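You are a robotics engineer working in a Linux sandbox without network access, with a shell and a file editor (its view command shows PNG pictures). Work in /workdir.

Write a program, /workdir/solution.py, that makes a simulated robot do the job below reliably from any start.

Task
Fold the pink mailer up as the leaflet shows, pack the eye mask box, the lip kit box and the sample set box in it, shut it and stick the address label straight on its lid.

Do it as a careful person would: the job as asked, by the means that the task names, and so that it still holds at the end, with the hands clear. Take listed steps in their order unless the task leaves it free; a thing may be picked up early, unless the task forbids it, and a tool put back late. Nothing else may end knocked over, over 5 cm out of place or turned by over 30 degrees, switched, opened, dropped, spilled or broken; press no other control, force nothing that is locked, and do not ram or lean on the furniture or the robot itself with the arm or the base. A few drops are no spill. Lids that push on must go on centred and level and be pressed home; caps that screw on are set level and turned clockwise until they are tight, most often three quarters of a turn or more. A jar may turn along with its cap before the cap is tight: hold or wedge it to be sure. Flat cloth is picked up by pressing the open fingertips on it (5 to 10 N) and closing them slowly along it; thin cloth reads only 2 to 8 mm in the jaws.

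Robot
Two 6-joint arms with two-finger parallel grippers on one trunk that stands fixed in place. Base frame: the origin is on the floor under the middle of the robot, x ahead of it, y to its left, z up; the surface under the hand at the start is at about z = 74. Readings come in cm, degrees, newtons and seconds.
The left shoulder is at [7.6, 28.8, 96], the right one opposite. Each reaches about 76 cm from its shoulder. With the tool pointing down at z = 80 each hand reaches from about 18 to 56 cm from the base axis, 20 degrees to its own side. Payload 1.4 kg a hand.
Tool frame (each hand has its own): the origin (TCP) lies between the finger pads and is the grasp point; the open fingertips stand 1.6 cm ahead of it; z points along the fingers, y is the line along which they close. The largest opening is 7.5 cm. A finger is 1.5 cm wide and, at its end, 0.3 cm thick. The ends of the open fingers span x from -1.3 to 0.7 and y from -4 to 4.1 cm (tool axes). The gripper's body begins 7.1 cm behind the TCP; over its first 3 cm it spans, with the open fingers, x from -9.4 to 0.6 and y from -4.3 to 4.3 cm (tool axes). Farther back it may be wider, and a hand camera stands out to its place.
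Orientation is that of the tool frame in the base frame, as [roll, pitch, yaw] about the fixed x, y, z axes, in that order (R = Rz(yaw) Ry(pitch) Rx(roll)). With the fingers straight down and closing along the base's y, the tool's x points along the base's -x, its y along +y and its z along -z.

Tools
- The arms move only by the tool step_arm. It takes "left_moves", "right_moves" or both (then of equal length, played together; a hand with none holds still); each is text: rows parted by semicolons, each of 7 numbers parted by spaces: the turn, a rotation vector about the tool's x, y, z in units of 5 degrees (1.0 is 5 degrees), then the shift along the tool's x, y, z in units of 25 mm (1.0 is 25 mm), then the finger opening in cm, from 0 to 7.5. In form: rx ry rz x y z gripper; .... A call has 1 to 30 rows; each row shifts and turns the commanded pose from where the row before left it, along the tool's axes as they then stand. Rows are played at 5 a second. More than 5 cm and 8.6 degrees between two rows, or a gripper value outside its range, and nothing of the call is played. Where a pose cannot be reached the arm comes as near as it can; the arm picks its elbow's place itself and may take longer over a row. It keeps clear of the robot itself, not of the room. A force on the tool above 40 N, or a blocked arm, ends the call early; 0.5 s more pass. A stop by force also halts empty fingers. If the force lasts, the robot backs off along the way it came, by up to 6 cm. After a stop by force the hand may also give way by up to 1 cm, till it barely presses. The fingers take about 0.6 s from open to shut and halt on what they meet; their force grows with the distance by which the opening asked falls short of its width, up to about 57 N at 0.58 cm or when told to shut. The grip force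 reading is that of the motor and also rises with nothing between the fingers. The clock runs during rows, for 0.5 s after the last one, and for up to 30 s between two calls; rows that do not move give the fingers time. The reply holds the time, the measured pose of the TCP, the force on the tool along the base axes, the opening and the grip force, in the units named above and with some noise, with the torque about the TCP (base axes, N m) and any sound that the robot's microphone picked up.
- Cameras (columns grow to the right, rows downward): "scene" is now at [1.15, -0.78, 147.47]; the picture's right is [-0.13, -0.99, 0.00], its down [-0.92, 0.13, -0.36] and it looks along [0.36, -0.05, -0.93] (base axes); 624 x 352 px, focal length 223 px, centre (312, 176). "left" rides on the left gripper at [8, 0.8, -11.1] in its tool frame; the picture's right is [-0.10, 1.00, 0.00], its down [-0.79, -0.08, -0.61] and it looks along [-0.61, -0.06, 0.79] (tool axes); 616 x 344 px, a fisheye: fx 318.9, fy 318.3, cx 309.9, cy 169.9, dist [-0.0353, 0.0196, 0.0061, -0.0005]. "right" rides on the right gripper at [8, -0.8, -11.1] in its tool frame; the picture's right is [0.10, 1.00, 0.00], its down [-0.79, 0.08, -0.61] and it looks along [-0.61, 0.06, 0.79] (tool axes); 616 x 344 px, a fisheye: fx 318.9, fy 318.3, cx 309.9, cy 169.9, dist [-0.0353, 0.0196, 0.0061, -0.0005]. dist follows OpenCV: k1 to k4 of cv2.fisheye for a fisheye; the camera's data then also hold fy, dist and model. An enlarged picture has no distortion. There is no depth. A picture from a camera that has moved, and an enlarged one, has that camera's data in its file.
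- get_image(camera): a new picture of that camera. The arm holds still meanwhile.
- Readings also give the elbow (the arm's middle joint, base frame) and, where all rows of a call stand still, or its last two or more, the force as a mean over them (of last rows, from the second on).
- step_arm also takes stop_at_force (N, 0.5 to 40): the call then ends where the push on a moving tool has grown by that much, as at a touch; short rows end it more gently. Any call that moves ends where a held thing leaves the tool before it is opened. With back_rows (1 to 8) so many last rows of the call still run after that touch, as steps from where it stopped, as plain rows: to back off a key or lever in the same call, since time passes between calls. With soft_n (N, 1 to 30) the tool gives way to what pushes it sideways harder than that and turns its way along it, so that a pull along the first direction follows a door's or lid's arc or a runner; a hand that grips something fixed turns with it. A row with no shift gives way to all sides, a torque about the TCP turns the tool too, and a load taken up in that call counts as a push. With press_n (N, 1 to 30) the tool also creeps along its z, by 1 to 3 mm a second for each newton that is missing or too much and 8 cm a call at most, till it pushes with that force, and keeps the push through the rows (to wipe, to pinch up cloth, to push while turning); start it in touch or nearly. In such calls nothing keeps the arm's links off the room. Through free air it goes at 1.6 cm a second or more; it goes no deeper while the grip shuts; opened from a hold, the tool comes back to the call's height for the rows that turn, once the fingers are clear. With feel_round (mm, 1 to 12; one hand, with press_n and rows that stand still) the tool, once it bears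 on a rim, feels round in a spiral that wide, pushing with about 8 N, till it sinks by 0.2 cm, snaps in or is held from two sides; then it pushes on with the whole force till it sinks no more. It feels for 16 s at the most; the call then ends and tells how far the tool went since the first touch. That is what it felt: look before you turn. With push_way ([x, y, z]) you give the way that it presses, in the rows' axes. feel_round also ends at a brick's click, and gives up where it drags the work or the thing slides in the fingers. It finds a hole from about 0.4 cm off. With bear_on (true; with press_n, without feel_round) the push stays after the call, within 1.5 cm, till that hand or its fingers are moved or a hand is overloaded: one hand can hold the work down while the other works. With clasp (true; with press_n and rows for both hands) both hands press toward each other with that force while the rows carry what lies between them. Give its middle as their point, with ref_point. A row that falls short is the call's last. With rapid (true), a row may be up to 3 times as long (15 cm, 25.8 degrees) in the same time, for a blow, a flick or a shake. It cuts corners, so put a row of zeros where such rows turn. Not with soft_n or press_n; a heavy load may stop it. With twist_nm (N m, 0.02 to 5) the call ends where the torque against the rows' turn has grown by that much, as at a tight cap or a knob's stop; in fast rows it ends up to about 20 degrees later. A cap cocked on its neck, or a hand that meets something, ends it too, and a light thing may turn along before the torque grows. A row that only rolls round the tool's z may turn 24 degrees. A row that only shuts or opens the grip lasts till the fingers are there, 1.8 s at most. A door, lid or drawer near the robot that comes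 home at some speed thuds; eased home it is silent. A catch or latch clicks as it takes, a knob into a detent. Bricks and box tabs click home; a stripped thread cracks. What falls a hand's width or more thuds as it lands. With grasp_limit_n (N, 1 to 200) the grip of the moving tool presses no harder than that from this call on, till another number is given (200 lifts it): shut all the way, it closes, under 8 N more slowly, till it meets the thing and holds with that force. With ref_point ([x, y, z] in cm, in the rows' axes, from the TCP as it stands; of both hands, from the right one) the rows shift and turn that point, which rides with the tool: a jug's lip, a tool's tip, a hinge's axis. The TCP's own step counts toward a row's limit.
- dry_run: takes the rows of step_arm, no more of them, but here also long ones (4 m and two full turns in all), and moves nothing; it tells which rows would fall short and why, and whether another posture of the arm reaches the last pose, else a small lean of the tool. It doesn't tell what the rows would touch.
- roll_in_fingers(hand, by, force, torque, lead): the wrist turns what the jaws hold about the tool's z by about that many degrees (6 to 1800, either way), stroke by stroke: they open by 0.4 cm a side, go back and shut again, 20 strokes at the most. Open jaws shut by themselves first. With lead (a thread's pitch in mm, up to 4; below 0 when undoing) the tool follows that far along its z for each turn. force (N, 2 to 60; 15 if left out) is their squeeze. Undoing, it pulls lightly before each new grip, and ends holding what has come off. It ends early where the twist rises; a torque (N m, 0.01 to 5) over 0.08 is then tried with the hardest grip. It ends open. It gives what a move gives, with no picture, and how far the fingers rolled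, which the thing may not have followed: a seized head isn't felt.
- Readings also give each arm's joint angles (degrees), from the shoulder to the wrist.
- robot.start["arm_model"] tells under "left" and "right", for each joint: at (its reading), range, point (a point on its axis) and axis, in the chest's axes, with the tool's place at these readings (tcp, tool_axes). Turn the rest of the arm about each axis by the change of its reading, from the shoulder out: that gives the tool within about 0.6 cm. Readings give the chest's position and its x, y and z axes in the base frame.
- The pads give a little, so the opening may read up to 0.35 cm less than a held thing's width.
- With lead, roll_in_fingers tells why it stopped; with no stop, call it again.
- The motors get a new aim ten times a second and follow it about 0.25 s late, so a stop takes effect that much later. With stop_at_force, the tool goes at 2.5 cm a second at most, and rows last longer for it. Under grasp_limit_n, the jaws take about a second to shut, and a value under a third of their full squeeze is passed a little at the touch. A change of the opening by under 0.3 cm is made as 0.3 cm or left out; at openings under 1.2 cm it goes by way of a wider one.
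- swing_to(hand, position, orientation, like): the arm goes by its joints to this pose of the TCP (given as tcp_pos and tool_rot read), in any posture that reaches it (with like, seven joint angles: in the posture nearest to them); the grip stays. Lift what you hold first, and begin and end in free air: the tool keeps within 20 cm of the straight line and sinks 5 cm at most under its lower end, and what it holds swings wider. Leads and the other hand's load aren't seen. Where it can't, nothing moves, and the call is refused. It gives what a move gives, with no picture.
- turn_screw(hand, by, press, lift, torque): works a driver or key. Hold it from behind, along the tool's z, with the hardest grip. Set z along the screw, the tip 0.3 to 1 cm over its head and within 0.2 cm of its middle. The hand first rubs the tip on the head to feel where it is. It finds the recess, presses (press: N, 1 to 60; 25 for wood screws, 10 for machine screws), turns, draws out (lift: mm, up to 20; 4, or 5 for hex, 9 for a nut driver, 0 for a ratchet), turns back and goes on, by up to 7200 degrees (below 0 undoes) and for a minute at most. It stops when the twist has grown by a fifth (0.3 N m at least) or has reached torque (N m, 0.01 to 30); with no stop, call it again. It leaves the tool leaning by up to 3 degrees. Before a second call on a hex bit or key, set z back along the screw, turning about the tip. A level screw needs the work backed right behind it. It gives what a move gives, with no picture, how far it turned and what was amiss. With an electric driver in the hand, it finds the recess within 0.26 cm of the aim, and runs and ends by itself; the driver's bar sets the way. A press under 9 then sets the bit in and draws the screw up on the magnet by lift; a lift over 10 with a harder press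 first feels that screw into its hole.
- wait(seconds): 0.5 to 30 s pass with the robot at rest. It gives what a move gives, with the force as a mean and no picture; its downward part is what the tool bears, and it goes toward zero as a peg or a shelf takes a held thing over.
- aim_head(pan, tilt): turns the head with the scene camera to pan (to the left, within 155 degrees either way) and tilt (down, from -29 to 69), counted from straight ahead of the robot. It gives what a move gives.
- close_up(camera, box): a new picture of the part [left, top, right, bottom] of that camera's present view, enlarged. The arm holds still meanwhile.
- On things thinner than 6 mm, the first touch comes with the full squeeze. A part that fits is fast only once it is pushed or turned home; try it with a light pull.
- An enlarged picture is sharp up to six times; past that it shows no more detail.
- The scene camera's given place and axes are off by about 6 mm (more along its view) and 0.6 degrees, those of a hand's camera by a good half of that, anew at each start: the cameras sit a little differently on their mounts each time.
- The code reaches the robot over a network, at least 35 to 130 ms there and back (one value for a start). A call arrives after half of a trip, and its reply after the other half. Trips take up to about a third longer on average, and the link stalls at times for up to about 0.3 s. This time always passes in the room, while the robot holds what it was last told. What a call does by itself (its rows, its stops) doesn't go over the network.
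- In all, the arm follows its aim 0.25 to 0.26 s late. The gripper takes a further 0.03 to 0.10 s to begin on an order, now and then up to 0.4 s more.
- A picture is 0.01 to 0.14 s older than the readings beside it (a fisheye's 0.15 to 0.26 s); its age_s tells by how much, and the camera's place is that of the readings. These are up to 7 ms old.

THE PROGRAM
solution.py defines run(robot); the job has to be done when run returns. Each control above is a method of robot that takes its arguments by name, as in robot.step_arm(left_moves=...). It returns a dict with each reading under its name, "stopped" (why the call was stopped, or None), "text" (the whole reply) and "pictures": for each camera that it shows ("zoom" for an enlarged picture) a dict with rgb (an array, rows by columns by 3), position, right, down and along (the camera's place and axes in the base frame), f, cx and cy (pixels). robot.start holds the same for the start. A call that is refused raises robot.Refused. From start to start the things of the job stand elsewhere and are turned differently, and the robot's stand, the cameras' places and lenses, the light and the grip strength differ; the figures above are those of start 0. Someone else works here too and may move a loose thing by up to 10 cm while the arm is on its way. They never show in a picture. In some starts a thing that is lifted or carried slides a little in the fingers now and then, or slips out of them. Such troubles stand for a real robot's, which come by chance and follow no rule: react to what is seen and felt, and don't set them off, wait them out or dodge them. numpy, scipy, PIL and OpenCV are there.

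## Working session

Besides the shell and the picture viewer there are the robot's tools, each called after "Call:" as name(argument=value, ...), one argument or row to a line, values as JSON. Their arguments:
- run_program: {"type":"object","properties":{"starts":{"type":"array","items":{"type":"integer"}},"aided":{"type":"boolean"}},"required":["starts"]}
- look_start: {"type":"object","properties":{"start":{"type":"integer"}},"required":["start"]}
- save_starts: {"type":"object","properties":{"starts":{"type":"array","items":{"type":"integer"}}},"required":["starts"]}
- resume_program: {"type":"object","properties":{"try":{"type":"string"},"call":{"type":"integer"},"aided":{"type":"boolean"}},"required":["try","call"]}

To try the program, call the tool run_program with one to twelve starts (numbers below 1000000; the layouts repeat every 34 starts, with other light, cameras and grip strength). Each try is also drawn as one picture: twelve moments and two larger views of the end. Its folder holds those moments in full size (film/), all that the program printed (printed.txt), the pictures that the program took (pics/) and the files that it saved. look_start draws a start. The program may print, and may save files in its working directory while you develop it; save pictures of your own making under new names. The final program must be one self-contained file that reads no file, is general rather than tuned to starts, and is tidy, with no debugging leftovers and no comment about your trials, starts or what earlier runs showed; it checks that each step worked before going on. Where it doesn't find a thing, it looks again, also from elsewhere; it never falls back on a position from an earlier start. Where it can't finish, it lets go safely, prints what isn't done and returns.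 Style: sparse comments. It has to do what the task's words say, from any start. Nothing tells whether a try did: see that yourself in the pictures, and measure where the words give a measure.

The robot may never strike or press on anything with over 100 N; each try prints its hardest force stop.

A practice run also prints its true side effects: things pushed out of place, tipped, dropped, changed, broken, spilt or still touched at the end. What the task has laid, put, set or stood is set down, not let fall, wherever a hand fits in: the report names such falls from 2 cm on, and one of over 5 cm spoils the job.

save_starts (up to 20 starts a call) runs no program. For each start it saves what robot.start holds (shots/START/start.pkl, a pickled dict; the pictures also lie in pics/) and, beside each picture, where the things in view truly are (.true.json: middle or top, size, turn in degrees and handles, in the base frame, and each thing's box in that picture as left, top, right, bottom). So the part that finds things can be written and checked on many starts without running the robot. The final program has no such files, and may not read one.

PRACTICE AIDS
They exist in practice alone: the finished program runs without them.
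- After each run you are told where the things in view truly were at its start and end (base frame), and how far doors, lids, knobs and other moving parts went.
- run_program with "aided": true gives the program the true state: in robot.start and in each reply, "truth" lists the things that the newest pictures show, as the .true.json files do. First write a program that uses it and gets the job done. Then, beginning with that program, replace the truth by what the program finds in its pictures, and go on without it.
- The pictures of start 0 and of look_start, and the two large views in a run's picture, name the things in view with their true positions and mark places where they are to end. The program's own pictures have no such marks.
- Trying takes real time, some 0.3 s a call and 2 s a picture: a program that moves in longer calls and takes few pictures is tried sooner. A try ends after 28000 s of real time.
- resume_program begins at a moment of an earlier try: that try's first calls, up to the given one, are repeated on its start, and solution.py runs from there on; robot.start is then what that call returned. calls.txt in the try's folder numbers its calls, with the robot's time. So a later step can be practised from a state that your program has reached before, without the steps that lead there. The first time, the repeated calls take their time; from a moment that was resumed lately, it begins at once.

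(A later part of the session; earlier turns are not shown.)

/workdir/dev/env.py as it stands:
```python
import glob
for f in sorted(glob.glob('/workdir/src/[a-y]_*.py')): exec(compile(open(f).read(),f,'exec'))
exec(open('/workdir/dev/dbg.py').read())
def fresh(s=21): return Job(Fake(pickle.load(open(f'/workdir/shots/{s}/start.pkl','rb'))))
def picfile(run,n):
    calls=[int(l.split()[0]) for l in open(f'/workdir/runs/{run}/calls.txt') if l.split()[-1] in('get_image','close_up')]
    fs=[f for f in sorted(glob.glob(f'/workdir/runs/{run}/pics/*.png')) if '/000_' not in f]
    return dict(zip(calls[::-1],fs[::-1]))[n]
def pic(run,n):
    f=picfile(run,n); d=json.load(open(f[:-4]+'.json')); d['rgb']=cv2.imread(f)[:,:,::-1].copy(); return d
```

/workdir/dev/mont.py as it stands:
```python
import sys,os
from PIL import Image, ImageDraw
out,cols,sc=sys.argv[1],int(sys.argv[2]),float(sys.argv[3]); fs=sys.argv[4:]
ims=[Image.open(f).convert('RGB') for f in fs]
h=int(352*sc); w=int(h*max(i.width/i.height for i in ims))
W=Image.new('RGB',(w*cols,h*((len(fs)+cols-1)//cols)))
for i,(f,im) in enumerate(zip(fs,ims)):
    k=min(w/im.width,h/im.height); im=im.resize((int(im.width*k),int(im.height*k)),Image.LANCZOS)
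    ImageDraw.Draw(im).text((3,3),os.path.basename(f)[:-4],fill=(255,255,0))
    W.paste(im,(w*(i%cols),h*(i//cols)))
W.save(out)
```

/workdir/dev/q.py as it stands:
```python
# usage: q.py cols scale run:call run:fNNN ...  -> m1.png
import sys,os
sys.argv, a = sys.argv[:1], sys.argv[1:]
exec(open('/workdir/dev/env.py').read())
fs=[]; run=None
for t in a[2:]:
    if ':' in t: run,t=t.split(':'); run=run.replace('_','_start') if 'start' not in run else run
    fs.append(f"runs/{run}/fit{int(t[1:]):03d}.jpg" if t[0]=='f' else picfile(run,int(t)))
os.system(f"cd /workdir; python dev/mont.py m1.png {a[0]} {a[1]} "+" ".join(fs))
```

Call:
run_program(
  starts=[124,125,126,127,128,129,130,131,132,133,134,135],
)

```text
start 124: the program ran to its end; ended at 667 s after 287 calls; force stops 1, the hardest at 40 N; side effects: none; picture: runs/111_start124/film.png
truly, at the start (base frame, cm): pink mailer middle [35.6, 2.3, 74.1], turned -107.0 degrees; eye mask box middle [25.6, -27.9, 74.8], turned -86.0 degrees; pink mailer inside top [36.0, 2.2, 74.3], turned -107.0 degrees; lip kit box middle [37.1, -46.8, 74.8], turned 174.0 degrees; sample set box middle [37.2, -33.9, 74.8], turned 27.0 degrees; address label middle [40.7, 33.0, 81.5], turned -60.0 degrees; pink mailer front wall middle [26.9, 4.9, 74.1], turned to 0.0 degrees (shut 90.0, open 0.0); pink mailer right inner wall middle [30.1, -16.3, 74.1], turned to 0.0 degrees (shut 90.0, open 0.0); pink mailer left front ear middle [30.3, 16.0, 74.1], turned to -0.0 degrees (shut 90.0, open 0.0); pink mailer right front ear middle [23.7, -6.3, 74.1], turned to -0.0 degrees (shut 90.0, open 0.0); pink mailer right wall top middle [31.0, -13.0, 74.1], turned to 0.0 degrees (shut 90.0, open 0.0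); pink mailer left outer wall middle [39.1, 14.3, 74.1], turned to -0.0 degrees (shut 90.0, open 0.0); pink mailer right outer wall middle [32.0, -9.6, 74.1], turned to -0.0 degrees (shut 90.0, open 0.0); pink mailer left wall top middle [40.1, 17.7, 74.1], turned to 0.0 degrees (shut 90.0, open 0.0); pink mailer back wall middle [44.3, -0.2, 74.1], turned to -0.0 degrees (shut 90.0, open 0.0); pink mailer right back ear middle [40.8, -11.3, 74.1], turned to 0.0 degrees (shut 90.0, open 0.0)
truly, at the end (base frame, cm): pink mailer middle [42.7, 6.2, 74.1], turned -78.0 degrees; address label middle [43.2, 4.4, 80.4], turned -78.0 degrees; label feeder middle [43.7, 34.8, 77.7], turned -60.0 degrees; pink mailer left wall top middle [40.8, 15.1, 80.5], turned to 84.6 degrees (shut 90.0, open 0.0); pink mailer left outer wall middle [40.8, 15.4, 77.3], turned to 89.6 degrees (shut 90.0, open 0.0); pink mailer left inner wall middle [40.9, 14.7, 77.4], turned to 94.7 degrees (shut 90.0, open 0.0); pink mailer left lid wing middle [41.2, 13.8, 77.9], turned to 103.1 degrees (shut 90.0, open 0.0); mailer leaflet middle [63.4, 36.2, 87.3], turned -90.0 degrees
truly, parts that move: pink mailer front wall turns from 90 (shut) to 0 (open) degrees: 0 at the start, 0 to 89.7 on the way, 89.3 at the end; pink mailer right inner wall turns from 90 (shut) to 0 (open) degrees: 0 at the start, 0 to 100.2 on the way, 96.7 at the end; pink mailer left front ear turns from 90 (shut) to 0 (open) degrees: -0 at the start, -0 to 154.6 on the way, 89.5 at the end; pink mailer right front ear turns from 90 (shut) to 0 (open) degrees: -0 at the start, -0 to 172 on the way, 89.5 at the end; pink mailer right wall top turns from 90 (shut) to 0 (open) degrees: 0 at the start, 0 to 98.6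 on the way, 82.6 at the end; pink mailer left outer wall turns from 90 (shut) to 0 (open) degrees: -0 at the start, -0 to 90.6 on the way, 89.6 at the end; pink mailer right outer wall turns from 90 (shut) to 0 (open) degrees: -0 at the start, -3.1 to 90.4 on the way, 89.6 at the end; pink mailer left wall top turns from 90 (shut) to 0 (open) degrees: 0 at the start, 0 to 98.1 on the way, 84.6 at the end
The mailer is folded, packed, shut and labelled.

start 125: the program ran to its end; ended at 635 s after 272 calls; force stops 0; side effects: none; picture: runs/111_start125/film.png
truly, at the start (base frame, cm): pink mailer middle [39.8, 2.9, 74.1], turned -83.0 degrees; eye mask box middle [34.4, -30.7, 74.8], turned -110.0 degrees; pink mailer inside top [40.2, 3.0, 74.3], turned -83.0 degrees; lip kit box middle [35.4, -44.8, 74.8], turned -157.0 degrees; sample set box middle [49.5, -29.1, 74.8], turned 48.0 degrees; address label middle [29.6, 33.4, 81.5], turned -54.0 degrees; label feeder middle [32.5, 35.5, 77.7], turned -54.0 degrees; pink mailer left inner wall middle [37.3, 22.2, 74.1], turned to 0.0 degrees (shut 90.0, open 0.0); mailer leaflet middle [57.7, 40.3, 87.3], turned -88.0 degrees; pink mailer left wall top middle [37.7, 18.8, 74.1], turned to 0.0 degrees (shut 90.0, open 0.0); pink mailer left outer wall middle [38.2, 15.3, 74.1], turned to -0.0 degrees (shut 90.0, open 0.0); pink mailer left front ear middle [29.4, 13.3, 74.1], turned to -0.0 degrees (shut 90.0, open 0.0); pink mailer left back ear middle [47.1, 15.6, 74.1], turned to 0.0 degrees (shut 90.0, open 0.0); pink mailer left lid wing middle [56.3, 15.7, 74.1], turned to 0.0 degrees (shut 90.0, open 0.0); pink mailer front wall middle [30.8, 1.8, 74.1], turned to 0.0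 degrees (shut 90.0, open 0.0)
truly, at the end (base frame, cm): pink mailer middle [42.2, 6.2, 74.1], turned -80.0 degrees; address label middle [42.6, 4.4, 80.4], turned -80.0 degrees; label feeder middle [32.5, 35.5, 77.7], turned -54.0 degrees; mailer leaflet middle [57.7, 40.3, 87.3], turned -88.0 degrees; pink mailer left wall top middle [40.6, 15.1, 80.5], turned to 83.9 degrees (shut 90.0, open 0.0); pink mailer left front ear middle [37.3, 14.5, 77.2], turned to 89.5 degrees (shut 90.0, open 0.0); pink mailer left outer wall middle [40.5, 15.4, 77.3], turned to 89.6 degrees (shut 90.0, open 0.0); pink mailer left inner wall middle [40.7, 14.7, 77.4], turned to 95.4 degrees (shut 90.0, open 0.0); pink mailer left lid wing middle [40.9, 13.8, 77.9], turned to 103.1 degrees (shut 90.0, open 0.0); pink mailer lid middle [42.3, 6.2, 80.2], turned to 91.2 degrees (shut 90.0, open 0.0)
truly, parts that move: pink mailer left inner wall turns from 90 (shut) to 0 (open) degrees: 0 at the start, 0 to 110.2 on the way, 95.4 at the end; pink mailer left wall top turns from 90 (shut) to 0 (open) degrees: 0 at the start, 0 to 98.3 on the way, 83.9 at the end; pink mailer left outer wall turns from 90 (shut) to 0 (open) degrees: -0 at the start, -0 to 90.4 on the way, 89.6 at the end; pink mailer left front ear turns from 90 (shut) to 0 (open) degrees: -0 at the start, -0 to 142.8 on the way, 89.5 at the end; pink mailer left back ear turns from 90 (shut) to 0 (open) degrees: 0 at the start, -1 to 161.6 on the way, 89.5 at the end; pink mailer left lid wing turns from 90 (shut) to 0 (open) degrees: 0 at the start, -1.3 to 172 on the way, 103.1 at the end; pink mailer front wall turns from 90 (shut) to 0 (open) degrees: 0 at the start, 0 to 90.5 on the way, 89.3 at the end;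 pink mailer right front ear turns from 90 (shut) to 0 (open) degrees: -0 at the start, -0 to 172 on the way, 89.5 at the end
The mailer is folded, packed, shut and labelled.

start 126: the program ran to its end; ended at 620 s after 275 calls; force stops 0; side effects: none; picture: runs/111_start126/film.png
truly, at the start (base frame, cm): pink mailer middle [34.4, 8.7, 74.1], turned -120.0 degrees; eye mask box middle [35.3, -23.8, 74.8], turned 118.0 degrees; pink mailer inside top [34.8, 8.5, 74.3], turned -120.0 degrees; lip kit box middle [30.0, -38.0, 74.8], turned 23.0 degrees; sample set box middle [54.1, -21.3, 74.8], turned 42.0 degrees; address label middle [34.2, 49.8, 81.5], turned -67.0 degrees; pink mailer right lid wing middle [44.9, -9.4, 74.1], turned to 0.0 degrees (shut 90.0, open 0.0); pink mailer right back ear middle [36.4, -5.8, 74.1], turned to 0.0 degrees (shut 90.0, open 0.0); pink mailer front wall middle [26.6, 13.1, 74.1], turned to 0.0 degrees (shut 90.0, open 0.0); pink mailer right inner wall middle [24.8, -8.2, 74.1], turned to 0.0 degrees (shut 90.0, open 0.0); pink mailer right front ear middle [20.9, 3.0, 74.1], turned to -0.0 degrees (shut 90.0, open 0.0); pink mailer right wall top middle [26.5, -5.2, 74.1], turned to 0.0 degrees (shut 90.0, open 0.0); pink mailer right outer wall middle [28.2, -2.2, 74.1], turned to -0.0 degrees (shut 90.0, open 0.0); pink mailer left front ear middle [32.4, 23.2, 74.1], turned to -0.0 degrees (shut 90.0, open 0.0); pink mailer left outer wall middle [40.6, 19.5, 74.1], turned to -0.0 degrees (shut 90.0, open 0.0); pink mailer lid middle [50.0, -0.2, 74.1], turned to -0.0 degrees (shut 90.0, open 0.0)
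truly, at the end (base frame, cm): pink mailer middle [47.4, 1.1, 74.1], turned -97.0 degrees; address label middle [47.0, -1.1, 80.4], turned -97.0 degrees; label feeder middle [37.5, 51.2, 77.7], turned -67.0 degrees; mailer leaflet middle [61.0, 51.7, 87.3], turned -88.0 degrees; pink mailer right wall top middle [46.3, -7.9, 80.5], turned to 80.9 degrees (shut 90.0, open 0.0)
truly, parts that move: pink mailer right lid wing turns from 90 (shut) to 0 (open) degrees: 0 at the start, -19.2 to 172 on the way, 103.1 at the end; pink mailer right back ear turns from 90 (shut) to 0 (open) degrees: 0 at the start, -1.4 to 154 on the way, 89.5 at the end; pink mailer front wall turns from 90 (shut) to 0 (open) degrees: 0 at the start, 0 to 89.4 on the way, 89.4 at the end; pink mailer right inner wall turns from 90 (shut) to 0 (open) degrees: 0 at the start, 0 to 106.3 on the way, 98.3 at the end; pink mailer right front ear turns from 90 (shut) to 0 (open) degrees: -0 at the start, -0 to 172 on the way, 89.7 at the end; pink mailer right wall top turns from 90 (shut) to 0 (open) degrees: 0 at the start, 0 to 99 on the way, 80.9 at the end; pink mailer right outer wall turns from 90 (shut) to 0 (open) degrees: -0 at the start, -2.1 to 90.4 on the way, 89.6 at the end; pink mailer left front ear turns from 90 (shut) to 0 (open) degrees: -0 at the start, -0 to 157.1 on the way, 89.6 at the end
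The mailer is folded, packed, shut and labelled.

start 127: the program ran to its end; ended at 654 s after 279 calls; force stops 0; side effects: none; picture: runs/111_start127/film.png
truly, at the start (base frame, cm): pink mailer middle [37.6, 11.8, 74.1], turned -115.0 degrees; eye mask box middle [31.1, -30.2, 74.8], turned -85.0 degrees; pink mailer inside top [38.0, 11.6, 74.3], turned -115.0 degrees; lip kit box middle [62.5, -11.8, 74.8], turned -166.0 degrees; sample set box middle [42.3, -23.9, 74.8], turned -168.0 degrees; address label middle [31.8, 45.8, 81.5], turned -105.0 degrees; pink mailer right inner wall middle [29.5, -5.9, 74.1], turned to 0.0 degrees (shut 90.0, open 0.0); pink mailer right wall top middle [30.9, -2.8, 74.1], turned to 0.0 degrees (shut 90.0, open 0.0); pink mailer front wall middle [29.4, 15.5, 74.1], turned to 0.0 degrees (shut 90.0, open 0.0); pink mailer right outer wall middle [32.4, 0.4, 74.1], turned to -0.0 degrees (shut 90.0, open 0.0); pink mailer right front ear middle [24.7, 4.9, 74.1], turned to -0.0 degrees (shut 90.0, open 0.0); pink mailer left front ear middle [34.3, 26.0, 74.1], turned to -0.0 degrees (shut 90.0, open 0.0); pink mailer right back ear middle [40.9, -2.5, 74.1], turned to 0.0 degrees (shut 90.0, open 0.0); pink mailer left outer wall middle [42.8, 23.1, 74.1], turned to -0.0 degrees (shut 90.0, open 0.0); pink mailer left wall top middle [44.3, 26.3, 74.1], turned to 0.0 degrees (shut 90.0, open 0.0); pink mailer back wall middle [45.9, 8.0, 74.1], turned to -0.0 degrees (shut 90.0, open 0.0)
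truly, at the end (base frame, cm): pink mailer middle [46.3, -0.2, 74.1], turned -99.0 degrees; address label middle [45.7, -2.2, 80.4], turned -98.0 degrees; label feeder middle [35.3, 44.9, 77.7], turned -105.0 degrees; pink mailer right wall top middle [44.9, -9.1, 80.5], turned to 80.4 degrees (shut 90.0, open 0.0)
truly, parts that move: pink mailer right inner wall turns from 90 (shut) to 0 (open) degrees: 0 at the start, 0 to 105.9 on the way, 98.8 at the end; pink mailer right wall top turns from 90 (shut) to 0 (open) degrees: 0 at the start, 0 to 99.5 on the way, 80.4 at the end; pink mailer front wall turns from 90 (shut) to 0 (open) degrees: 0 at the start, 0 to 89.5 on the way, 89.4 at the end; pink mailer right outer wall turns from 90 (shut) to 0 (open) degrees: -0 at the start, -2.1 to 90.4 on the way, 89.6 at the end; pink mailer right front ear turns from 90 (shut) to 0 (open) degrees: -0 at the start, -0 to 172 on the way, 89.6 at the end; pink mailer left front ear turns from 90 (shut) to 0 (open) degrees: -0 at the start, -0 to 148.3 on the way, 89.5 at the end; pink mailer right back ear turns from 90 (shut) to 0 (open) degrees: 0 at the start, -0.3 to 141.4 on the way, 89.5 at the end; pink mailer left outer wall turns from 90 (shut) to 0 (open) degrees: -0 at the start, -0 to 90.4 on the way, 89.6 at the end
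The mailer is folded, packed, shut and labelled.

start 128: the program ran to its end; ended at 613 s after 264 calls; force stops 0; side effects: none; picture: runs/111_start128/film.png
truly, at the start (base frame, cm): pink mailer middle [39.6, -3.4, 74.1], turned -104.0 degrees; eye mask box middle [54.1, -31.5, 74.8], turned 105.0 degrees; pink mailer inside top [40.0, -3.5, 74.3], turned -104.0 degrees; lip kit box middle [41.9, -44.3, 74.8], turned -42.0 degrees; sample set box middle [27.4, -35.2, 74.8], turned -44.0 degrees; address label middle [35.0, 40.5, 81.5], turned -58.0 degrees; label feeder middle [38.0, 42.4, 77.7], turned -58.0 degrees; pink mailer right inner wall middle [34.8, -22.2, 74.1], turned to 0.0 degrees (shut 90.0, open 0.0); pink mailer right wall top middle [35.7, -18.9, 74.1], turned to 0.0 degrees (shut 90.0, open 0.0); pink mailer right outer wall middle [36.5, -15.5, 74.1], turned to -0.0 degrees (shut 90.0, open 0.0); pink mailer right back ear middle [45.4, -16.8, 74.1], turned to 0.0 degrees (shut 90.0, open 0.0); pink mailer right front ear middle [28.1, -12.5, 74.1], turned to -0.0 degrees (shut 90.0, open 0.0); pink mailer right lid wing middle [54.5, -18.0, 74.1], turned to 0.0 degrees (shut 90.0, open 0.0); mailer leaflet middle [61.0, 38.4, 87.3], turned -92.0 degrees; pink mailer back wall middle [48.4, -5.6, 74.1], turned to -0.0 degrees (shut 90.0, open 0.0); pink mailer front wall middle [30.8, -1.2, 74.1], turned to 0.0 degrees (shut 90.0, open 0.0)
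truly, at the end (base frame, cm): address label middle [44.3, 4.7, 80.4], turned -79.0 degrees; label feeder middle [38.0, 42.4, 77.7], turned -58.0 degrees; pink mailer left wall top middle [42.2, 15.5, 80.5], turned to 82.5 degrees (shut 90.0, open 0.0); pink mailer left outer wall middle [42.1, 15.8, 77.3], turned to 89.6 degrees (shut 90.0, open 0.0); pink mailer left inner wall middle [42.2, 15.1, 77.4], turned to 96.8 degrees (shut 90.0, open 0.0); mailer leaflet middle [61.0, 38.4, 87.3], turned -92.0 degrees; pink mailer left lid wing middle [42.5, 14.1, 77.9], turned to 103.1 degrees (shut 90.0, open 0.0)
truly, parts that move: pink mailer right inner wall turns from 90 (shut) to 0 (open) degrees: 0 at the start, 0 to 107.6 on the way, 98.7 at the end; pink mailer right wall top turns from 90 (shut) to 0 (open) degrees: 0 at the start, 0 to 98.2 on the way, 80.6 at the end; pink mailer right outer wall turns from 90 (shut) to 0 (open) degrees: -0 at the start, -4.3 to 90.4 on the way, 89.6 at the end; pink mailer right back ear turns from 90 (shut) to 0 (open) degrees: 0 at the start, -0.1 to 157.4 on the way, 89.5 at the end; pink mailer right front ear turns from 90 (shut) to 0 (open) degrees: -0 at the start, -0 to 172 on the way, 89.5 at the end; pink mailer right lid wing turns from 90 (shut) to 0 (open) degrees: 0 at the start, -22.2 to 172 on the way, 103.2 at the end; pink mailer back wall turns from 90 (shut) to 0 (open) degrees: -0 at the start, -1.4 to 136.9 on the way, 91.1 at the end; pink mailer front wall turns from 90 (shut) to 0 (open) degrees: 0 at the start, 0 to 90.2 on the way, 89.3 at the end
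The mailer is folded, packed, shut and labelled.

start 129: the program ran to its end; ended at 634 s after 277 calls; force stops 0; side effects: none; picture: runs/111_start129/film.png
truly, at the start (base frame, cm): pink mailer middle [38.1, 15.7, 74.1], turned -99.0 degrees; eye mask box middle [48.9, -7.0, 74.8], turned -161.0 degrees; pink mailer inside top [38.5, 15.7, 74.3], turned -99.0 degrees; lip kit box middle [31.8, -20.2, 74.8], turned -113.0 degrees; sample set box middle [61.5, -25.6, 74.8], turned 148.0 degrees; address label middle [37.5, 50.2, 81.5], turned -101.0 degrees; pink mailer front wall middle [29.1, 17.1, 74.1], turned to 0.0 degrees (shut 90.0, open 0.0); pink mailer left front ear middle [31.0, 28.6, 74.1], turned to -0.0 degrees (shut 90.0, open 0.0); pink mailer left outer wall middle [40.0, 28.1, 74.1], turned to -0.0 degrees (shut 90.0, open 0.0); pink mailer left wall top middle [40.5, 31.5, 74.1], turned to 0.0 degrees (shut 90.0, open 0.0); pink mailer left inner wall middle [41.0, 34.9, 74.1], turned to 0.0 degrees (shut 90.0, open 0.0); pink mailer left back ear middle [48.6, 25.8, 74.1], turned to 0.0 degrees (shut 90.0, open 0.0); pink mailer back wall middle [47.0, 14.3, 74.1], turned to -0.0 degrees (shut 90.0, open 0.0); pink mailer right front ear middle [27.5, 5.6, 74.1], turned to -0.0 degrees (shut 90.0, open 0.0); pink mailer right outer wall middle [36.2, 3.4, 74.1], turned to -0.0 degrees (shut 90.0, open 0.0); pink mailer right wall top middle [35.6, -0.1, 74.1], turned to 0.0 degrees (shut 90.0, open 0.0)
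truly, at the end (base frame, cm): pink mailer middle [46.8, 0.3, 74.1], turned -98.0 degrees; address label middle [46.8, -1.4, 80.4], turned -98.0 degrees; label feeder middle [40.9, 49.5, 77.7], turned -101.0 degrees; pink mailer right wall top middle [45.6, -8.6, 80.5], turned to 81.5 degrees (shut 90.0, open 0.0)
truly, parts that move: pink mailer front wall turns from 90 (shut) to 0 (open) degrees: 0 at the start, 0 to 89.5 on the way, 89.4 at the end; pink mailer left front ear turns from 90 (shut) to 0 (open) degrees: -0 at the start, -0 to 151.8 on the way, 89.5 at the end; pink mailer left outer wall turns from 90 (shut) to 0 (open) degrees: -0 at the start, -0 to 90.4 on the way, 89.6 at the end; pink mailer left wall top turns from 90 (shut) to 0 (open) degrees: 0 at the start, 0 to 92.7 on the way, 82 at the end; pink mailer left inner wall turns from 90 (shut) to 0 (open) degrees: 0 at the start, 0 to 105.3 on the way, 97.3 at the end; pink mailer left back ear turns from 90 (shut) to 0 (open) degrees: 0 at the start, -1.2 to 167.5 on the way, 89.5 at the end; pink mailer back wall turns from 90 (shut) to 0 (open) degrees: -0 at the start, -0.2 to 137.9 on the way, 90.8 at the end; pink mailer right front ear turns from 90 (shut) to 0 (open) degrees: -0 at the start, -0 to 172 on the way, 89.6 at the end
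The mailer is folded, packed, shut and labelled.

start 130: the program ran to its end; ended at 599 s after 271 calls; force stops 0; side effects: none; picture: runs/111_start130/film.png
truly, at the start (base frame, cm): pink mailer middle [37.3, -2.6, 74.1], turned -146.0 degrees; eye mask box middle [25.1, -34.1, 74.8], turned 165.0 degrees; pink mailer inside top [37.5, -3.0, 74.3], turned -146.0 degrees; lip kit box middle [43.0, -38.0, 74.8], turned -53.0 degrees; sample set box middle [34.6, -33.6, 74.8], turned -89.0 degrees; address label middle [27.3, 39.9, 81.5], turned -120.0 degrees; pink mailer right front ear middle [22.6, -1.7, 74.1], turned to -0.0 degrees (shut 90.0, open 0.0); pink mailer front wall middle [32.2, 4.9, 74.1], turned to 0.0 degrees (shut 90.0, open 0.0); pink mailer right outer wall middle [26.9, -9.6, 74.1], turned to -0.0 degrees (shut 90.0, open 0.0); pink mailer right lid wing middle [38.5, -23.5, 74.1], turned to 0.0 degrees (shut 90.0, open 0.0); pink mailer right back ear middle [32.6, -16.5, 74.1], turned to 0.0 degrees (shut 90.0, open 0.0); pink mailer right wall top middle [24.0, -11.5, 74.1], turned to 0.0 degrees (shut 90.0, open 0.0); pink mailer right inner wall middle [21.1, -13.5, 74.1], turned to 0.0 degrees (shut 90.0, open 0.0); pink mailer left front ear middle [41.9, 11.2, 74.1], turned to -0.0 degrees (shut 90.0, open 0.0); pink mailer back wall middle [42.3, -10.2, 74.1], turned to -0.0 degrees (shut 90.0, open 0.0); pink mailer left outer wall middle [47.6, 4.3, 74.1], turned to -0.0 degrees (shut 90.0, open 0.0)
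truly, at the end (base frame, cm): address label middle [27.3, 39.9, 81.5], turned -120.0 degrees; label feeder middle [30.4, 38.1, 77.7], turned -120.0 degrees; mailer leaflet middle [56.4, 40.4, 87.3], turned -85.0 degrees; pink mailer left wall top middle [41.8, 15.4, 80.5], turned to 80.8 degrees (shut 90.0, open 0.0); pink mailer left outer wall middle [41.7, 15.7, 77.3], turned to 89.6 degrees (shut 90.0, open 0.0); pink mailer left inner wall middle [41.8, 15.0, 77.5], turned to 98.5 degrees (shut 90.0, open 0.0); pink mailer left lid wing middle [42.1, 14.1, 77.9], turned to 103.1 degrees (shut 90.0, open 0.0)
truly, parts that move: pink mailer right front ear turns from 90 (shut) to 0 (open) degrees: -0 at the start, -0 to 172 on the way, 89.5 at the end; pink mailer front wall turns from 90 (shut) to 0 (open) degrees: 0 at the start, 0 to 89.5 on the way, 89.4 at the end; pink mailer right outer wall turns from 90 (shut) to 0 (open) degrees: -0 at the start, -4.5 to 90.4 on the way, 89.6 at the end; pink mailer right lid wing turns from 90 (shut) to 0 (open) degrees: 0 at the start, -24.9 to 172 on the way, 103.3 at the end; pink mailer right back ear turns from 90 (shut) to 0 (open) degrees: 0 at the start, -0.4 to 147.5 on the way, 89.5 at the end; pink mailer right wall top turns from 90 (shut) to 0 (open) degrees: 0 at the start, 0 to 98.6 on the way, 81.2 at the end; pink mailer right inner wall turns from 90 (shut) to 0 (open) degrees: 0 at the start, 0 to 105.2 on the way, 98.1 at the end; pink mailer left front ear turns from 90 (shut) to 0 (open) degrees: -0 at the start, -0 to 149.4 on the way, 89.5 at the end
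Stopped: the address label was not found. Not done: stick on the label.

start 131: the program ran to its end; ended at 690 s after 301 calls; force stops 1, the hardest at 40 N; side effects: none; picture: runs/111_start131/film.png
truly, at the start (base frame, cm): pink mailer middle [28.2, 21.7, 74.1], turned -104.0 degrees; eye mask box middle [25.2, -15.1, 74.8], turned -15.0 degrees; pink mailer inside top [28.6, 21.6, 74.3], turned -104.0 degrees; lip kit box middle [52.2, -25.3, 74.8], turned 41.0 degrees; sample set box middle [41.1, -11.9, 74.8], turned -42.0 degrees; address label middle [28.0, 56.1, 81.5], turned -119.0 degrees; pink mailer left back ear middle [39.7, 30.8, 74.1], turned to 0.0 degrees (shut 90.0, open 0.0); pink mailer back wall middle [37.0, 19.5, 74.1], turned to -0.0 degrees (shut 90.0, open 0.0); pink mailer left outer wall middle [31.2, 33.8, 74.1], turned to -0.0 degrees (shut 90.0, open 0.0); pink mailer left lid wing middle [48.2, 27.5, 74.1], turned to 0.0 degrees (shut 90.0, open 0.0); pink mailer left wall top middle [32.1, 37.2, 74.1], turned to 0.0 degrees (shut 90.0, open 0.0); pink mailer lid middle [45.6, 17.3, 74.1], turned to -0.0 degrees (shut 90.0, open 0.0); pink mailer left inner wall middle [32.9, 40.5, 74.1], turned to 0.0 degrees (shut 90.0, open 0.0); pink mailer left front ear middle [22.4, 35.1, 74.1], turned to -0.0 degrees (shut 90.0, open 0.0); pink mailer front wall middle [19.4, 23.9, 74.1], turned to 0.0 degrees (shut 90.0, open 0.0); pink mailer right back ear middle [34.0, 8.2, 74.1], turned to 0.0 degrees (shut 90.0, open 0.0)
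truly, at the end (base frame, cm): pink mailer middle [46.1, -0.4, 74.1], turned -109.0 degrees; pink mailer inside top [46.5, -0.5, 74.3], turned -109.0 degrees; address label middle [45.0, -2.4, 80.4], turned -109.0 degrees; label feeder middle [31.1, 54.3, 77.7], turned -119.0 degrees; mailer leaflet middle [55.5, 55.8, 87.3], turned -93.0 degrees; pink mailer right wall top middle [43.1, -8.9, 80.5], turned to 83.7 degrees (shut 90.0, open 0.0)
truly, parts that move: pink mailer left back ear turns from 90 (shut) to 0 (open) degrees: 0 at the start, -1.2 to 164.8 on the way, 90.5 at the end; pink mailer back wall turns from 90 (shut) to 0 (open) degrees: -0 at the start, -0.4 to 137.7 on the way, 90.8 at the end; pink mailer left outer wall turns from 90 (shut) to 0 (open) degrees: -0 at the start, -0 to 90.4 on the way, 90.4 at the end; pink mailer left lid wing turns from 90 (shut) to 0 (open) degrees: 0 at the start, -1.3 to 172 on the way, 103 at the end; pink mailer left wall top turns from 90 (shut) to 0 (open) degrees: 0 at the start, 0 to 94.6 on the way, 82.4 at the end; pink mailer lid turns from 90 (shut) to 0 (open) degrees: -0 at the start, -8.3 to 91.5 on the way, 91.5 at the end; pink mailer left inner wall turns from 90 (shut) to 0 (open) degrees: 0 at the start, 0 to 108.6 on the way, 96.9 at the end; pink mailer left front ear turns from 90 (shut) to 0 (open) degrees: -0 at the start, -0 to 147 on the way, 90 at the end
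The mailer is folded, packed, shut and labelled.

start 132: the program ran to its end; ended at 638 s after 275 calls; force stops 0; side effects: none; picture: runs/111_start132/film.png
truly, at the start (base frame, cm): pink mailer middle [39.9, 2.8, 74.1], turned -101.0 degrees; eye mask box middle [63.2, -18.2, 74.8], turned 13.0 degrees; pink mailer inside top [40.3, 2.7, 74.3], turned -101.0 degrees; lip kit box middle [62.4, -37.7, 74.8], turned 35.0 degrees; sample set box middle [52.5, -30.5, 74.8], turned -93.0 degrees; address label middle [48.7, 35.8, 81.5], turned -64.0 degrees; pink mailer front wall middle [31.0, 4.5, 74.1], turned to 0.0 degrees (shut 90.0, open 0.0); pink mailer left front ear middle [33.4, 15.9, 74.1], turned to -0.0 degrees (shut 90.0, open 0.0); pink mailer left outer wall middle [42.3, 15.0, 74.1], turned to -0.0 degrees (shut 90.0, open 0.0); pink mailer left wall top middle [43.0, 18.4, 74.1], turned to 0.0 degrees (shut 90.0, open 0.0); pink mailer left inner wall middle [43.7, 21.8, 74.1], turned to 0.0 degrees (shut 90.0, open 0.0); pink mailer right front ear middle [28.9, -6.9, 74.1], turned to -0.0 degrees (shut 90.0, open 0.0); pink mailer back wall middle [48.8, 1.0, 74.1], turned to -0.0 degrees (shut 90.0, open 0.0); pink mailer left back ear middle [50.9, 12.4, 74.1], turned to 0.0 degrees (shut 90.0, open 0.0); pink mailer right outer wall middle [37.4, -9.5, 74.1], turned to -0.0 degrees (shut 90.0, open 0.0); pink mailer right wall top middle [36.8, -12.9, 74.1], turned to 0.0 degrees (shut 90.0, open 0.0)
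truly, at the end (base frame, cm): pink mailer middle [43.7, 6.8, 74.1], turned -81.0 degrees; address label middle [44.0, 5.2, 80.4], turned -81.0 degrees; label feeder middle [51.9, 37.4, 77.7], turned -64.0 degrees; pink mailer left wall top middle [42.3, 15.7, 80.5], turned to 82.0 degrees (shut 90.0, open 0.0); pink mailer left front ear middle [39.0, 15.2, 77.2], turned to 89.5 degrees (shut 90.0, open 0.0); pink mailer left outer wall middle [42.3, 16.0, 77.3], turned to 89.6 degrees (shut 90.0, open 0.0); pink mailer left inner wall middle [42.4, 15.3, 77.4], turned to 97.3 degrees (shut 90.0, open 0.0); pink mailer left lid wing middle [42.6, 14.4, 77.9], turned to 103.1 degrees (shut 90.0, open 0.0)
truly, parts that move: pink mailer front wall turns from 90 (shut) to 0 (open) degrees: 0 at the start, 0 to 89.5 on the way, 89.2 at the end; pink mailer left front ear turns from 90 (shut) to 0 (open) degrees: -0 at the start, -0 to 148.3 on the way, 89.5 at the end; pink mailer left outer wall turns from 90 (shut) to 0 (open) degrees: -0 at the start, -0 to 90.4 on the way, 89.6 at the end; pink mailer left wall top turns from 90 (shut) to 0 (open) degrees: 0 at the start, 0 to 91.6 on the way, 82 at the end; pink mailer left inner wall turns from 90 (shut) to 0 (open) degrees: 0 at the start, 0 to 107 on the way, 97.3 at the end; pink mailer right front ear turns from 90 (shut) to 0 (open) degrees: -0 at the start, -0 to 172 on the way, 89.5 at the end; pink mailer back wall turns from 90 (shut) to 0 (open) degrees: -0 at the start, -1.4 to 136.9 on the way, 91.1 at the end; pink mailer left back ear turns from 90 (shut) to 0 (open) degrees: 0 at the start, 0 to 168.9 on the way, 89.5 at the end
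The mailer is folded, packed, shut and labelled.

start 133: the program ran to its end; ended at 629 s after 280 calls; force stops 0; side effects: none; picture: runs/111_start133/film.png
truly, at the start (base frame, cm): pink mailer middle [32.4, -7.0, 74.1], turned -84.0 degrees; eye mask box middle [27.3, -35.6, 74.8], turned -41.0 degrees; pink mailer inside top [32.8, -6.9, 74.3], turned -84.0 degrees; lip kit box middle [55.2, -40.9, 74.8], turned -113.0 degrees; sample set box middle [58.7, -26.2, 74.8], turned 40.0 degrees; address label middle [28.3, 40.9, 81.5], turned -98.0 degrees; pink mailer right inner wall middle [34.4, -26.3, 74.1], turned to 0.0 degrees (shut 90.0, open 0.0); pink mailer right wall top middle [34.0, -22.9, 74.1], turned to 0.0 degrees (shut 90.0, open 0.0); pink mailer right outer wall middle [33.7, -19.4, 74.1], turned to -0.0 degrees (shut 90.0, open 0.0); pink mailer left front ear middle [22.4, 3.7, 74.1], turned to -0.0 degrees (shut 90.0, open 0.0); pink mailer left outer wall middle [31.2, 5.5, 74.1], turned to -0.0 degrees (shut 90.0, open 0.0); pink mailer left wall top middle [30.8, 9.0, 74.1], turned to 0.0 degrees (shut 90.0, open 0.0); pink mailer right front ear middle [24.7, -19.4, 74.1], turned to -0.0 degrees (shut 90.0, open 0.0); pink mailer left inner wall middle [30.5, 12.4, 74.1], turned to 0.0 degrees (shut 90.0, open 0.0); pink mailer front wall middle [23.5, -7.9, 74.1], turned to 0.0 degrees (shut 90.0, open 0.0); pink mailer right back ear middle [42.5, -17.6, 74.1], turned to 0.0 degrees (shut 90.0, open 0.0)
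truly, at the end (base frame, cm): pink mailer middle [41.7, -1.9, 74.1], turned -97.0 degrees; address label middle [41.5, -4.0, 80.4], turned -97.0 degrees; label feeder middle [31.8, 40.4, 77.7], turned -98.0 degrees; mailer leaflet middle [55.4, 40.0, 87.3], turned -93.0 degrees; pink mailer right wall top middle [40.6, -10.9, 80.5], turned to 80.8 degrees (shut 90.0, open 0.0); pink mailer right front ear middle [37.4, -10.5, 77.2], turned to 89.7 degrees (shut 90.0, open 0.0); pink mailer right outer wall middle [40.6, -11.2, 77.3], turned to 89.6 degrees (shut 90.0, open 0.0); pink mailer right inner wall middle [40.7, -10.5, 77.5], turned to 98.4 degrees (shut 90.0, open 0.0); pink mailer right lid wing middle [40.9, -9.6, 77.9], turned to 103.0 degrees (shut 90.0, open 0.0)
truly, parts that move: pink mailer right inner wall turns from 90 (shut) to 0 (open) degrees: 0 at the start, 0 to 111.2 on the way, 98.4 at the end; pink mailer right wall top turns from 90 (shut) to 0 (open) degrees: 0 at the start, 0 to 98.7 on the way, 80.8 at the end; pink mailer right outer wall turns from 90 (shut) to 0 (open) degrees: -0 at the start, -2.3 to 90.4 on the way, 89.6 at the end; pink mailer left front ear turns from 90 (shut) to 0 (open) degrees: -0 at the start, -0 to 155.1 on the way, 89.5 at the end; pink mailer left outer wall turns from 90 (shut) to 0 (open) degrees: -0 at the start, -0 to 90.4 on the way, 89.6 at the end; pink mailer left wall top turns from 90 (shut) to 0 (open) degrees: 0 at the start, 0 to 98.4 on the way, 82.5 at the end; pink mailer right front ear turns from 90 (shut) to 0 (open) degrees: -0 at the start, -0 to 172 on the way, 89.7 at the end; pink mailer left inner wall turns from 90 (shut) to 0 (open) degrees: 0 at the start, 0 to 110.4 on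 the way, 96.8 at the end
The mailer is folded, packed, shut and labelled.

start 134: the program ran to its end; ended at 658 s after 297 calls; force stops 1, the hardest at 40 N; side effects: none; picture: runs/111_start134/film.png
truly, at the start (base frame, cm): pink mailer middle [38.5, -10.3, 74.1], turned 4.0 degrees; eye mask box middle [30.5, -40.9, 74.8], turned 5.0 degrees; pink mailer inside top [38.5, -9.9, 74.3], turned 4.0 degrees; lip kit box middle [49.1, -29.9, 74.8], turned -54.0 degrees; sample set box middle [35.2, -30.5, 74.8], turned 167.0 degrees; address label middle [31.6, 38.2, 81.5], turned -90.0 degrees; pink mailer left back ear middle [26.3, -2.2, 74.1], turned to 0.0 degrees (shut 90.0, open 0.0); pink mailer left lid wing middle [26.7, 6.9, 74.1], turned to 0.0 degrees (shut 90.0, open 0.0); pink mailer back wall middle [37.9, -1.3, 74.1], turned to -0.0 degrees (shut 90.0, open 0.0); pink mailer lid middle [37.2, 7.6, 74.1], turned to -0.0 degrees (shut 90.0, open 0.0); pink mailer left outer wall middle [26.0, -11.2, 74.1], turned to -0.0 degrees (shut 90.0, open 0.0); pink mailer left wall top middle [22.6, -11.4, 74.1], turned to 0.0 degrees (shut 90.0, open 0.0); pink mailer left inner wall middle [19.1, -11.7, 74.1], turned to 0.0 degrees (shut 90.0, open 0.0); pink mailer tuck flap middle [36.6, 16.1, 74.1], turned to -0.0 degrees (shut 90.0, open 0.0); pink mailer left front ear middle [27.5, -20.0, 74.1], turned to -0.0 degrees (shut 90.0, open 0.0); pink mailer front wall middle [39.1, -19.3, 74.1], turned to 0.0 degrees (shut 90.0, open 0.0)
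truly, at the end (base frame, cm): pink mailer middle [42.2, 5.7, 74.1], turned -78.0 degrees; address label middle [42.8, 4.0, 80.4], turned -78.0 degrees; label feeder middle [35.1, 38.2, 77.7], turned -90.0 degrees; pink mailer left wall top middle [40.4, 14.5, 80.5], turned to 80.8 degrees (shut 90.0, open 0.0); mailer leaflet middle [58.4, 43.4, 87.3], turned -90.0 degrees; pink mailer left outer wall middle [40.3, 14.9, 77.3], turned to 89.6 degrees (shut 90.0, open 0.0); pink mailer left inner wall middle [40.5, 14.2, 77.5], turned to 98.5 degrees (shut 90.0, open 0.0); pink mailer left lid wing middle [40.8, 13.2, 77.9], turned to 103.1 degrees (shut 90.0, open 0.0)
truly, parts that move: pink mailer left back ear turns from 90 (shut) to 0 (open) degrees: 0 at the start, 0 to 171.2 on the way, 89.6 at the end; pink mailer left lid wing turns from 90 (shut) to 0 (open) degrees: 0 at the start, -5.2 to 172 on the way, 103.1 at the end; pink mailer back wall turns from 90 (shut) to 0 (open) degrees: -0 at the start, -1 to 137.7 on the way, 91 at the end; pink mailer lid turns from 90 (shut) to 0 (open) degrees: -0 at the start, -1.2 to 91.3 on the way, 91.3 at the end; pink mailer left outer wall turns from 90 (shut) to 0 (open) degrees: -0 at the start, -0 to 90.4 on the way, 89.6 at the end; pink mailer left wall top turns from 90 (shut) to 0 (open) degrees: 0 at the start, 0 to 87.6 on the way, 80.8 at the end; pink mailer left inner wall turns from 90 (shut) to 0 (open) degrees: 0 at the start, 0 to 109.4 on the way, 98.5 at the end; pink mailer tuck flap turns from 90 (shut) to 0 (open) degrees: -0 at the start, -0 to 115.2 on the way, 88.3 at the end
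The mailer is folded, packed, shut and labelled.

start 135: the program ran to its end; ended at 625 s after 272 calls; force stops 0; side effects: none; picture: runs/111_start135/film.png
truly, at the start (base frame, cm): pink mailer middle [36.3, 11.3, 74.1], turned -106.0 degrees; eye mask box middle [59.8, -13.4, 74.8], turned -96.0 degrees; pink mailer inside top [36.7, 11.2, 74.3], turned -106.0 degrees; lip kit box middle [27.4, -38.9, 74.8], turned -107.0 degrees; sample set box middle [32.1, -27.4, 74.8], turned 175.0 degrees; address label middle [29.3, 39.5, 81.5], turned -58.0 degrees; pink mailer front wall middle [27.7, 13.9, 74.1], turned to 0.0 degrees (shut 90.0, open 0.0); pink mailer right front ear middle [24.5, 2.7, 74.1], turned to -0.0 degrees (shut 90.0, open 0.0); pink mailer right outer wall middle [32.8, -0.7, 74.1], turned to -0.0 degrees (shut 90.0, open 0.0); pink mailer back wall middle [45.0, 8.8, 74.1], turned to -0.0 degrees (shut 90.0, open 0.0); pink mailer right wall top middle [31.8, -4.0, 74.1], turned to 0.0 degrees (shut 90.0, open 0.0); pink mailer left front ear middle [31.0, 25.0, 74.1], turned to -0.0 degrees (shut 90.0, open 0.0); pink mailer left outer wall middle [39.8, 23.3, 74.1], turned to -0.0 degrees (shut 90.0, open 0.0); pink mailer right back ear middle [41.6, -2.3, 74.1], turned to 0.0 degrees (shut 90.0, open 0.0); pink mailer right inner wall middle [30.9, -7.3, 74.1], turned to 0.0 degrees (shut 90.0, open 0.0); pink mailer left wall top middle [40.8, 26.7, 74.1], turned to 0.0 degrees (shut 90.0, open 0.0)
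truly, at the end (base frame, cm): pink mailer middle [43.1, 6.2, 74.1], turned -82.0 degrees; address label middle [43.1, 4.4, 80.4], turned -82.0 degrees; label feeder middle [32.3, 41.3, 77.7], turned -58.0 degrees; pink mailer left wall top middle [41.8, 15.2, 80.5], turned to 83.0 degrees (shut 90.0, open 0.0); mailer leaflet middle [58.9, 45.2, 87.3], turned -95.0 degrees; pink mailer left front ear middle [38.6, 14.7, 77.2], turned to 89.5 degrees (shut 90.0, open 0.0); pink mailer left outer wall middle [41.8, 15.5, 77.3], turned to 89.6 degrees (shut 90.0, open 0.0); pink mailer left inner wall middle [41.9, 14.8, 77.4], turned to 96.3 degrees (shut 90.0, open 0.0); pink mailer left lid wing middle [42.1, 13.8, 77.9], turned to 103.1 degrees (shut 90.0, open 0.0)
truly, parts that move: pink mailer front wall turns from 90 (shut) to 0 (open) degrees: 0 at the start, 0 to 89.5 on the way, 89.4 at the end; pink mailer right front ear turns from 90 (shut) to 0 (open) degrees: -0 at the start, -0 to 172 on the way, 89.5 at the end; pink mailer right outer wall turns from 90 (shut) to 0 (open) degrees: -0 at the start, -4.3 to 90.4 on the way, 89.6 at the end; pink mailer back wall turns from 90 (shut) to 0 (open) degrees: -0 at the start, -1.3 to 136.5 on the way, 90.9 at the end; pink mailer right wall top turns from 90 (shut) to 0 (open) degrees: 0 at the start, 0 to 99 on the way, 80.5 at the end; pink mailer left front ear turns from 90 (shut) to 0 (open) degrees: -0 at the start, -0 to 152 on the way, 89.5 at the end; pink mailer left outer wall turns from 90 (shut) to 0 (open) degrees: -0 at the start, -0 to 90.4 on the way, 89.6 at the end; pink mailer right back ear turns from 90 (shut) to 0 (open) degrees: 0 at the start, 0 to 150.4 on the way, 89.5 at the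 end
The mailer is folded, packed, shut and labelled.
```

```bash
cd /workdir && cp solution.py dev/final_111.py && tail -22 runs/111_start130/calls.txt | tr '\n' ';'; head -8 runs/111_start130/calls.txt | tr '\n' ';'; python dev/q.py 2 1 111_130:4 $(tail -22 runs/111_start130/calls.txt | grep -E "close_up|get_image" | cut -d' ' -f1 | head -7 | tr '\n' ' ')
```

```text
250 559.8 s step_arm;251 562.4 s step_arm;252 566.0 s wait;253 570.8 s step_arm;254 570.9 s close_up;255 574.3 s step_arm;256 574.4 s get_image;257 577.7 s step_arm;258 577.8 s close_up;259 577.8 s close_up;260 581.1 s step_arm;261 581.2 s close_up;262 582.4 s aim_head;263 582.5 s get_image;264 584.3 s aim_head;265 584.3 s get_image;266 585.8 s aim_head;267 585.9 s get_image;268 592.1 s step_arm;269 592.1 s get_image;270 595.7 s step_arm;271 598.7 s step_arm;1 5.9 s step_arm;2 7.0 s aim_head;3 7.1 s get_image;4 7.4 s close_up;5 8.3 s step_arm;6 8.4 s close_up;7 9.9 s aim_head;8 9.9 s get_image;
```

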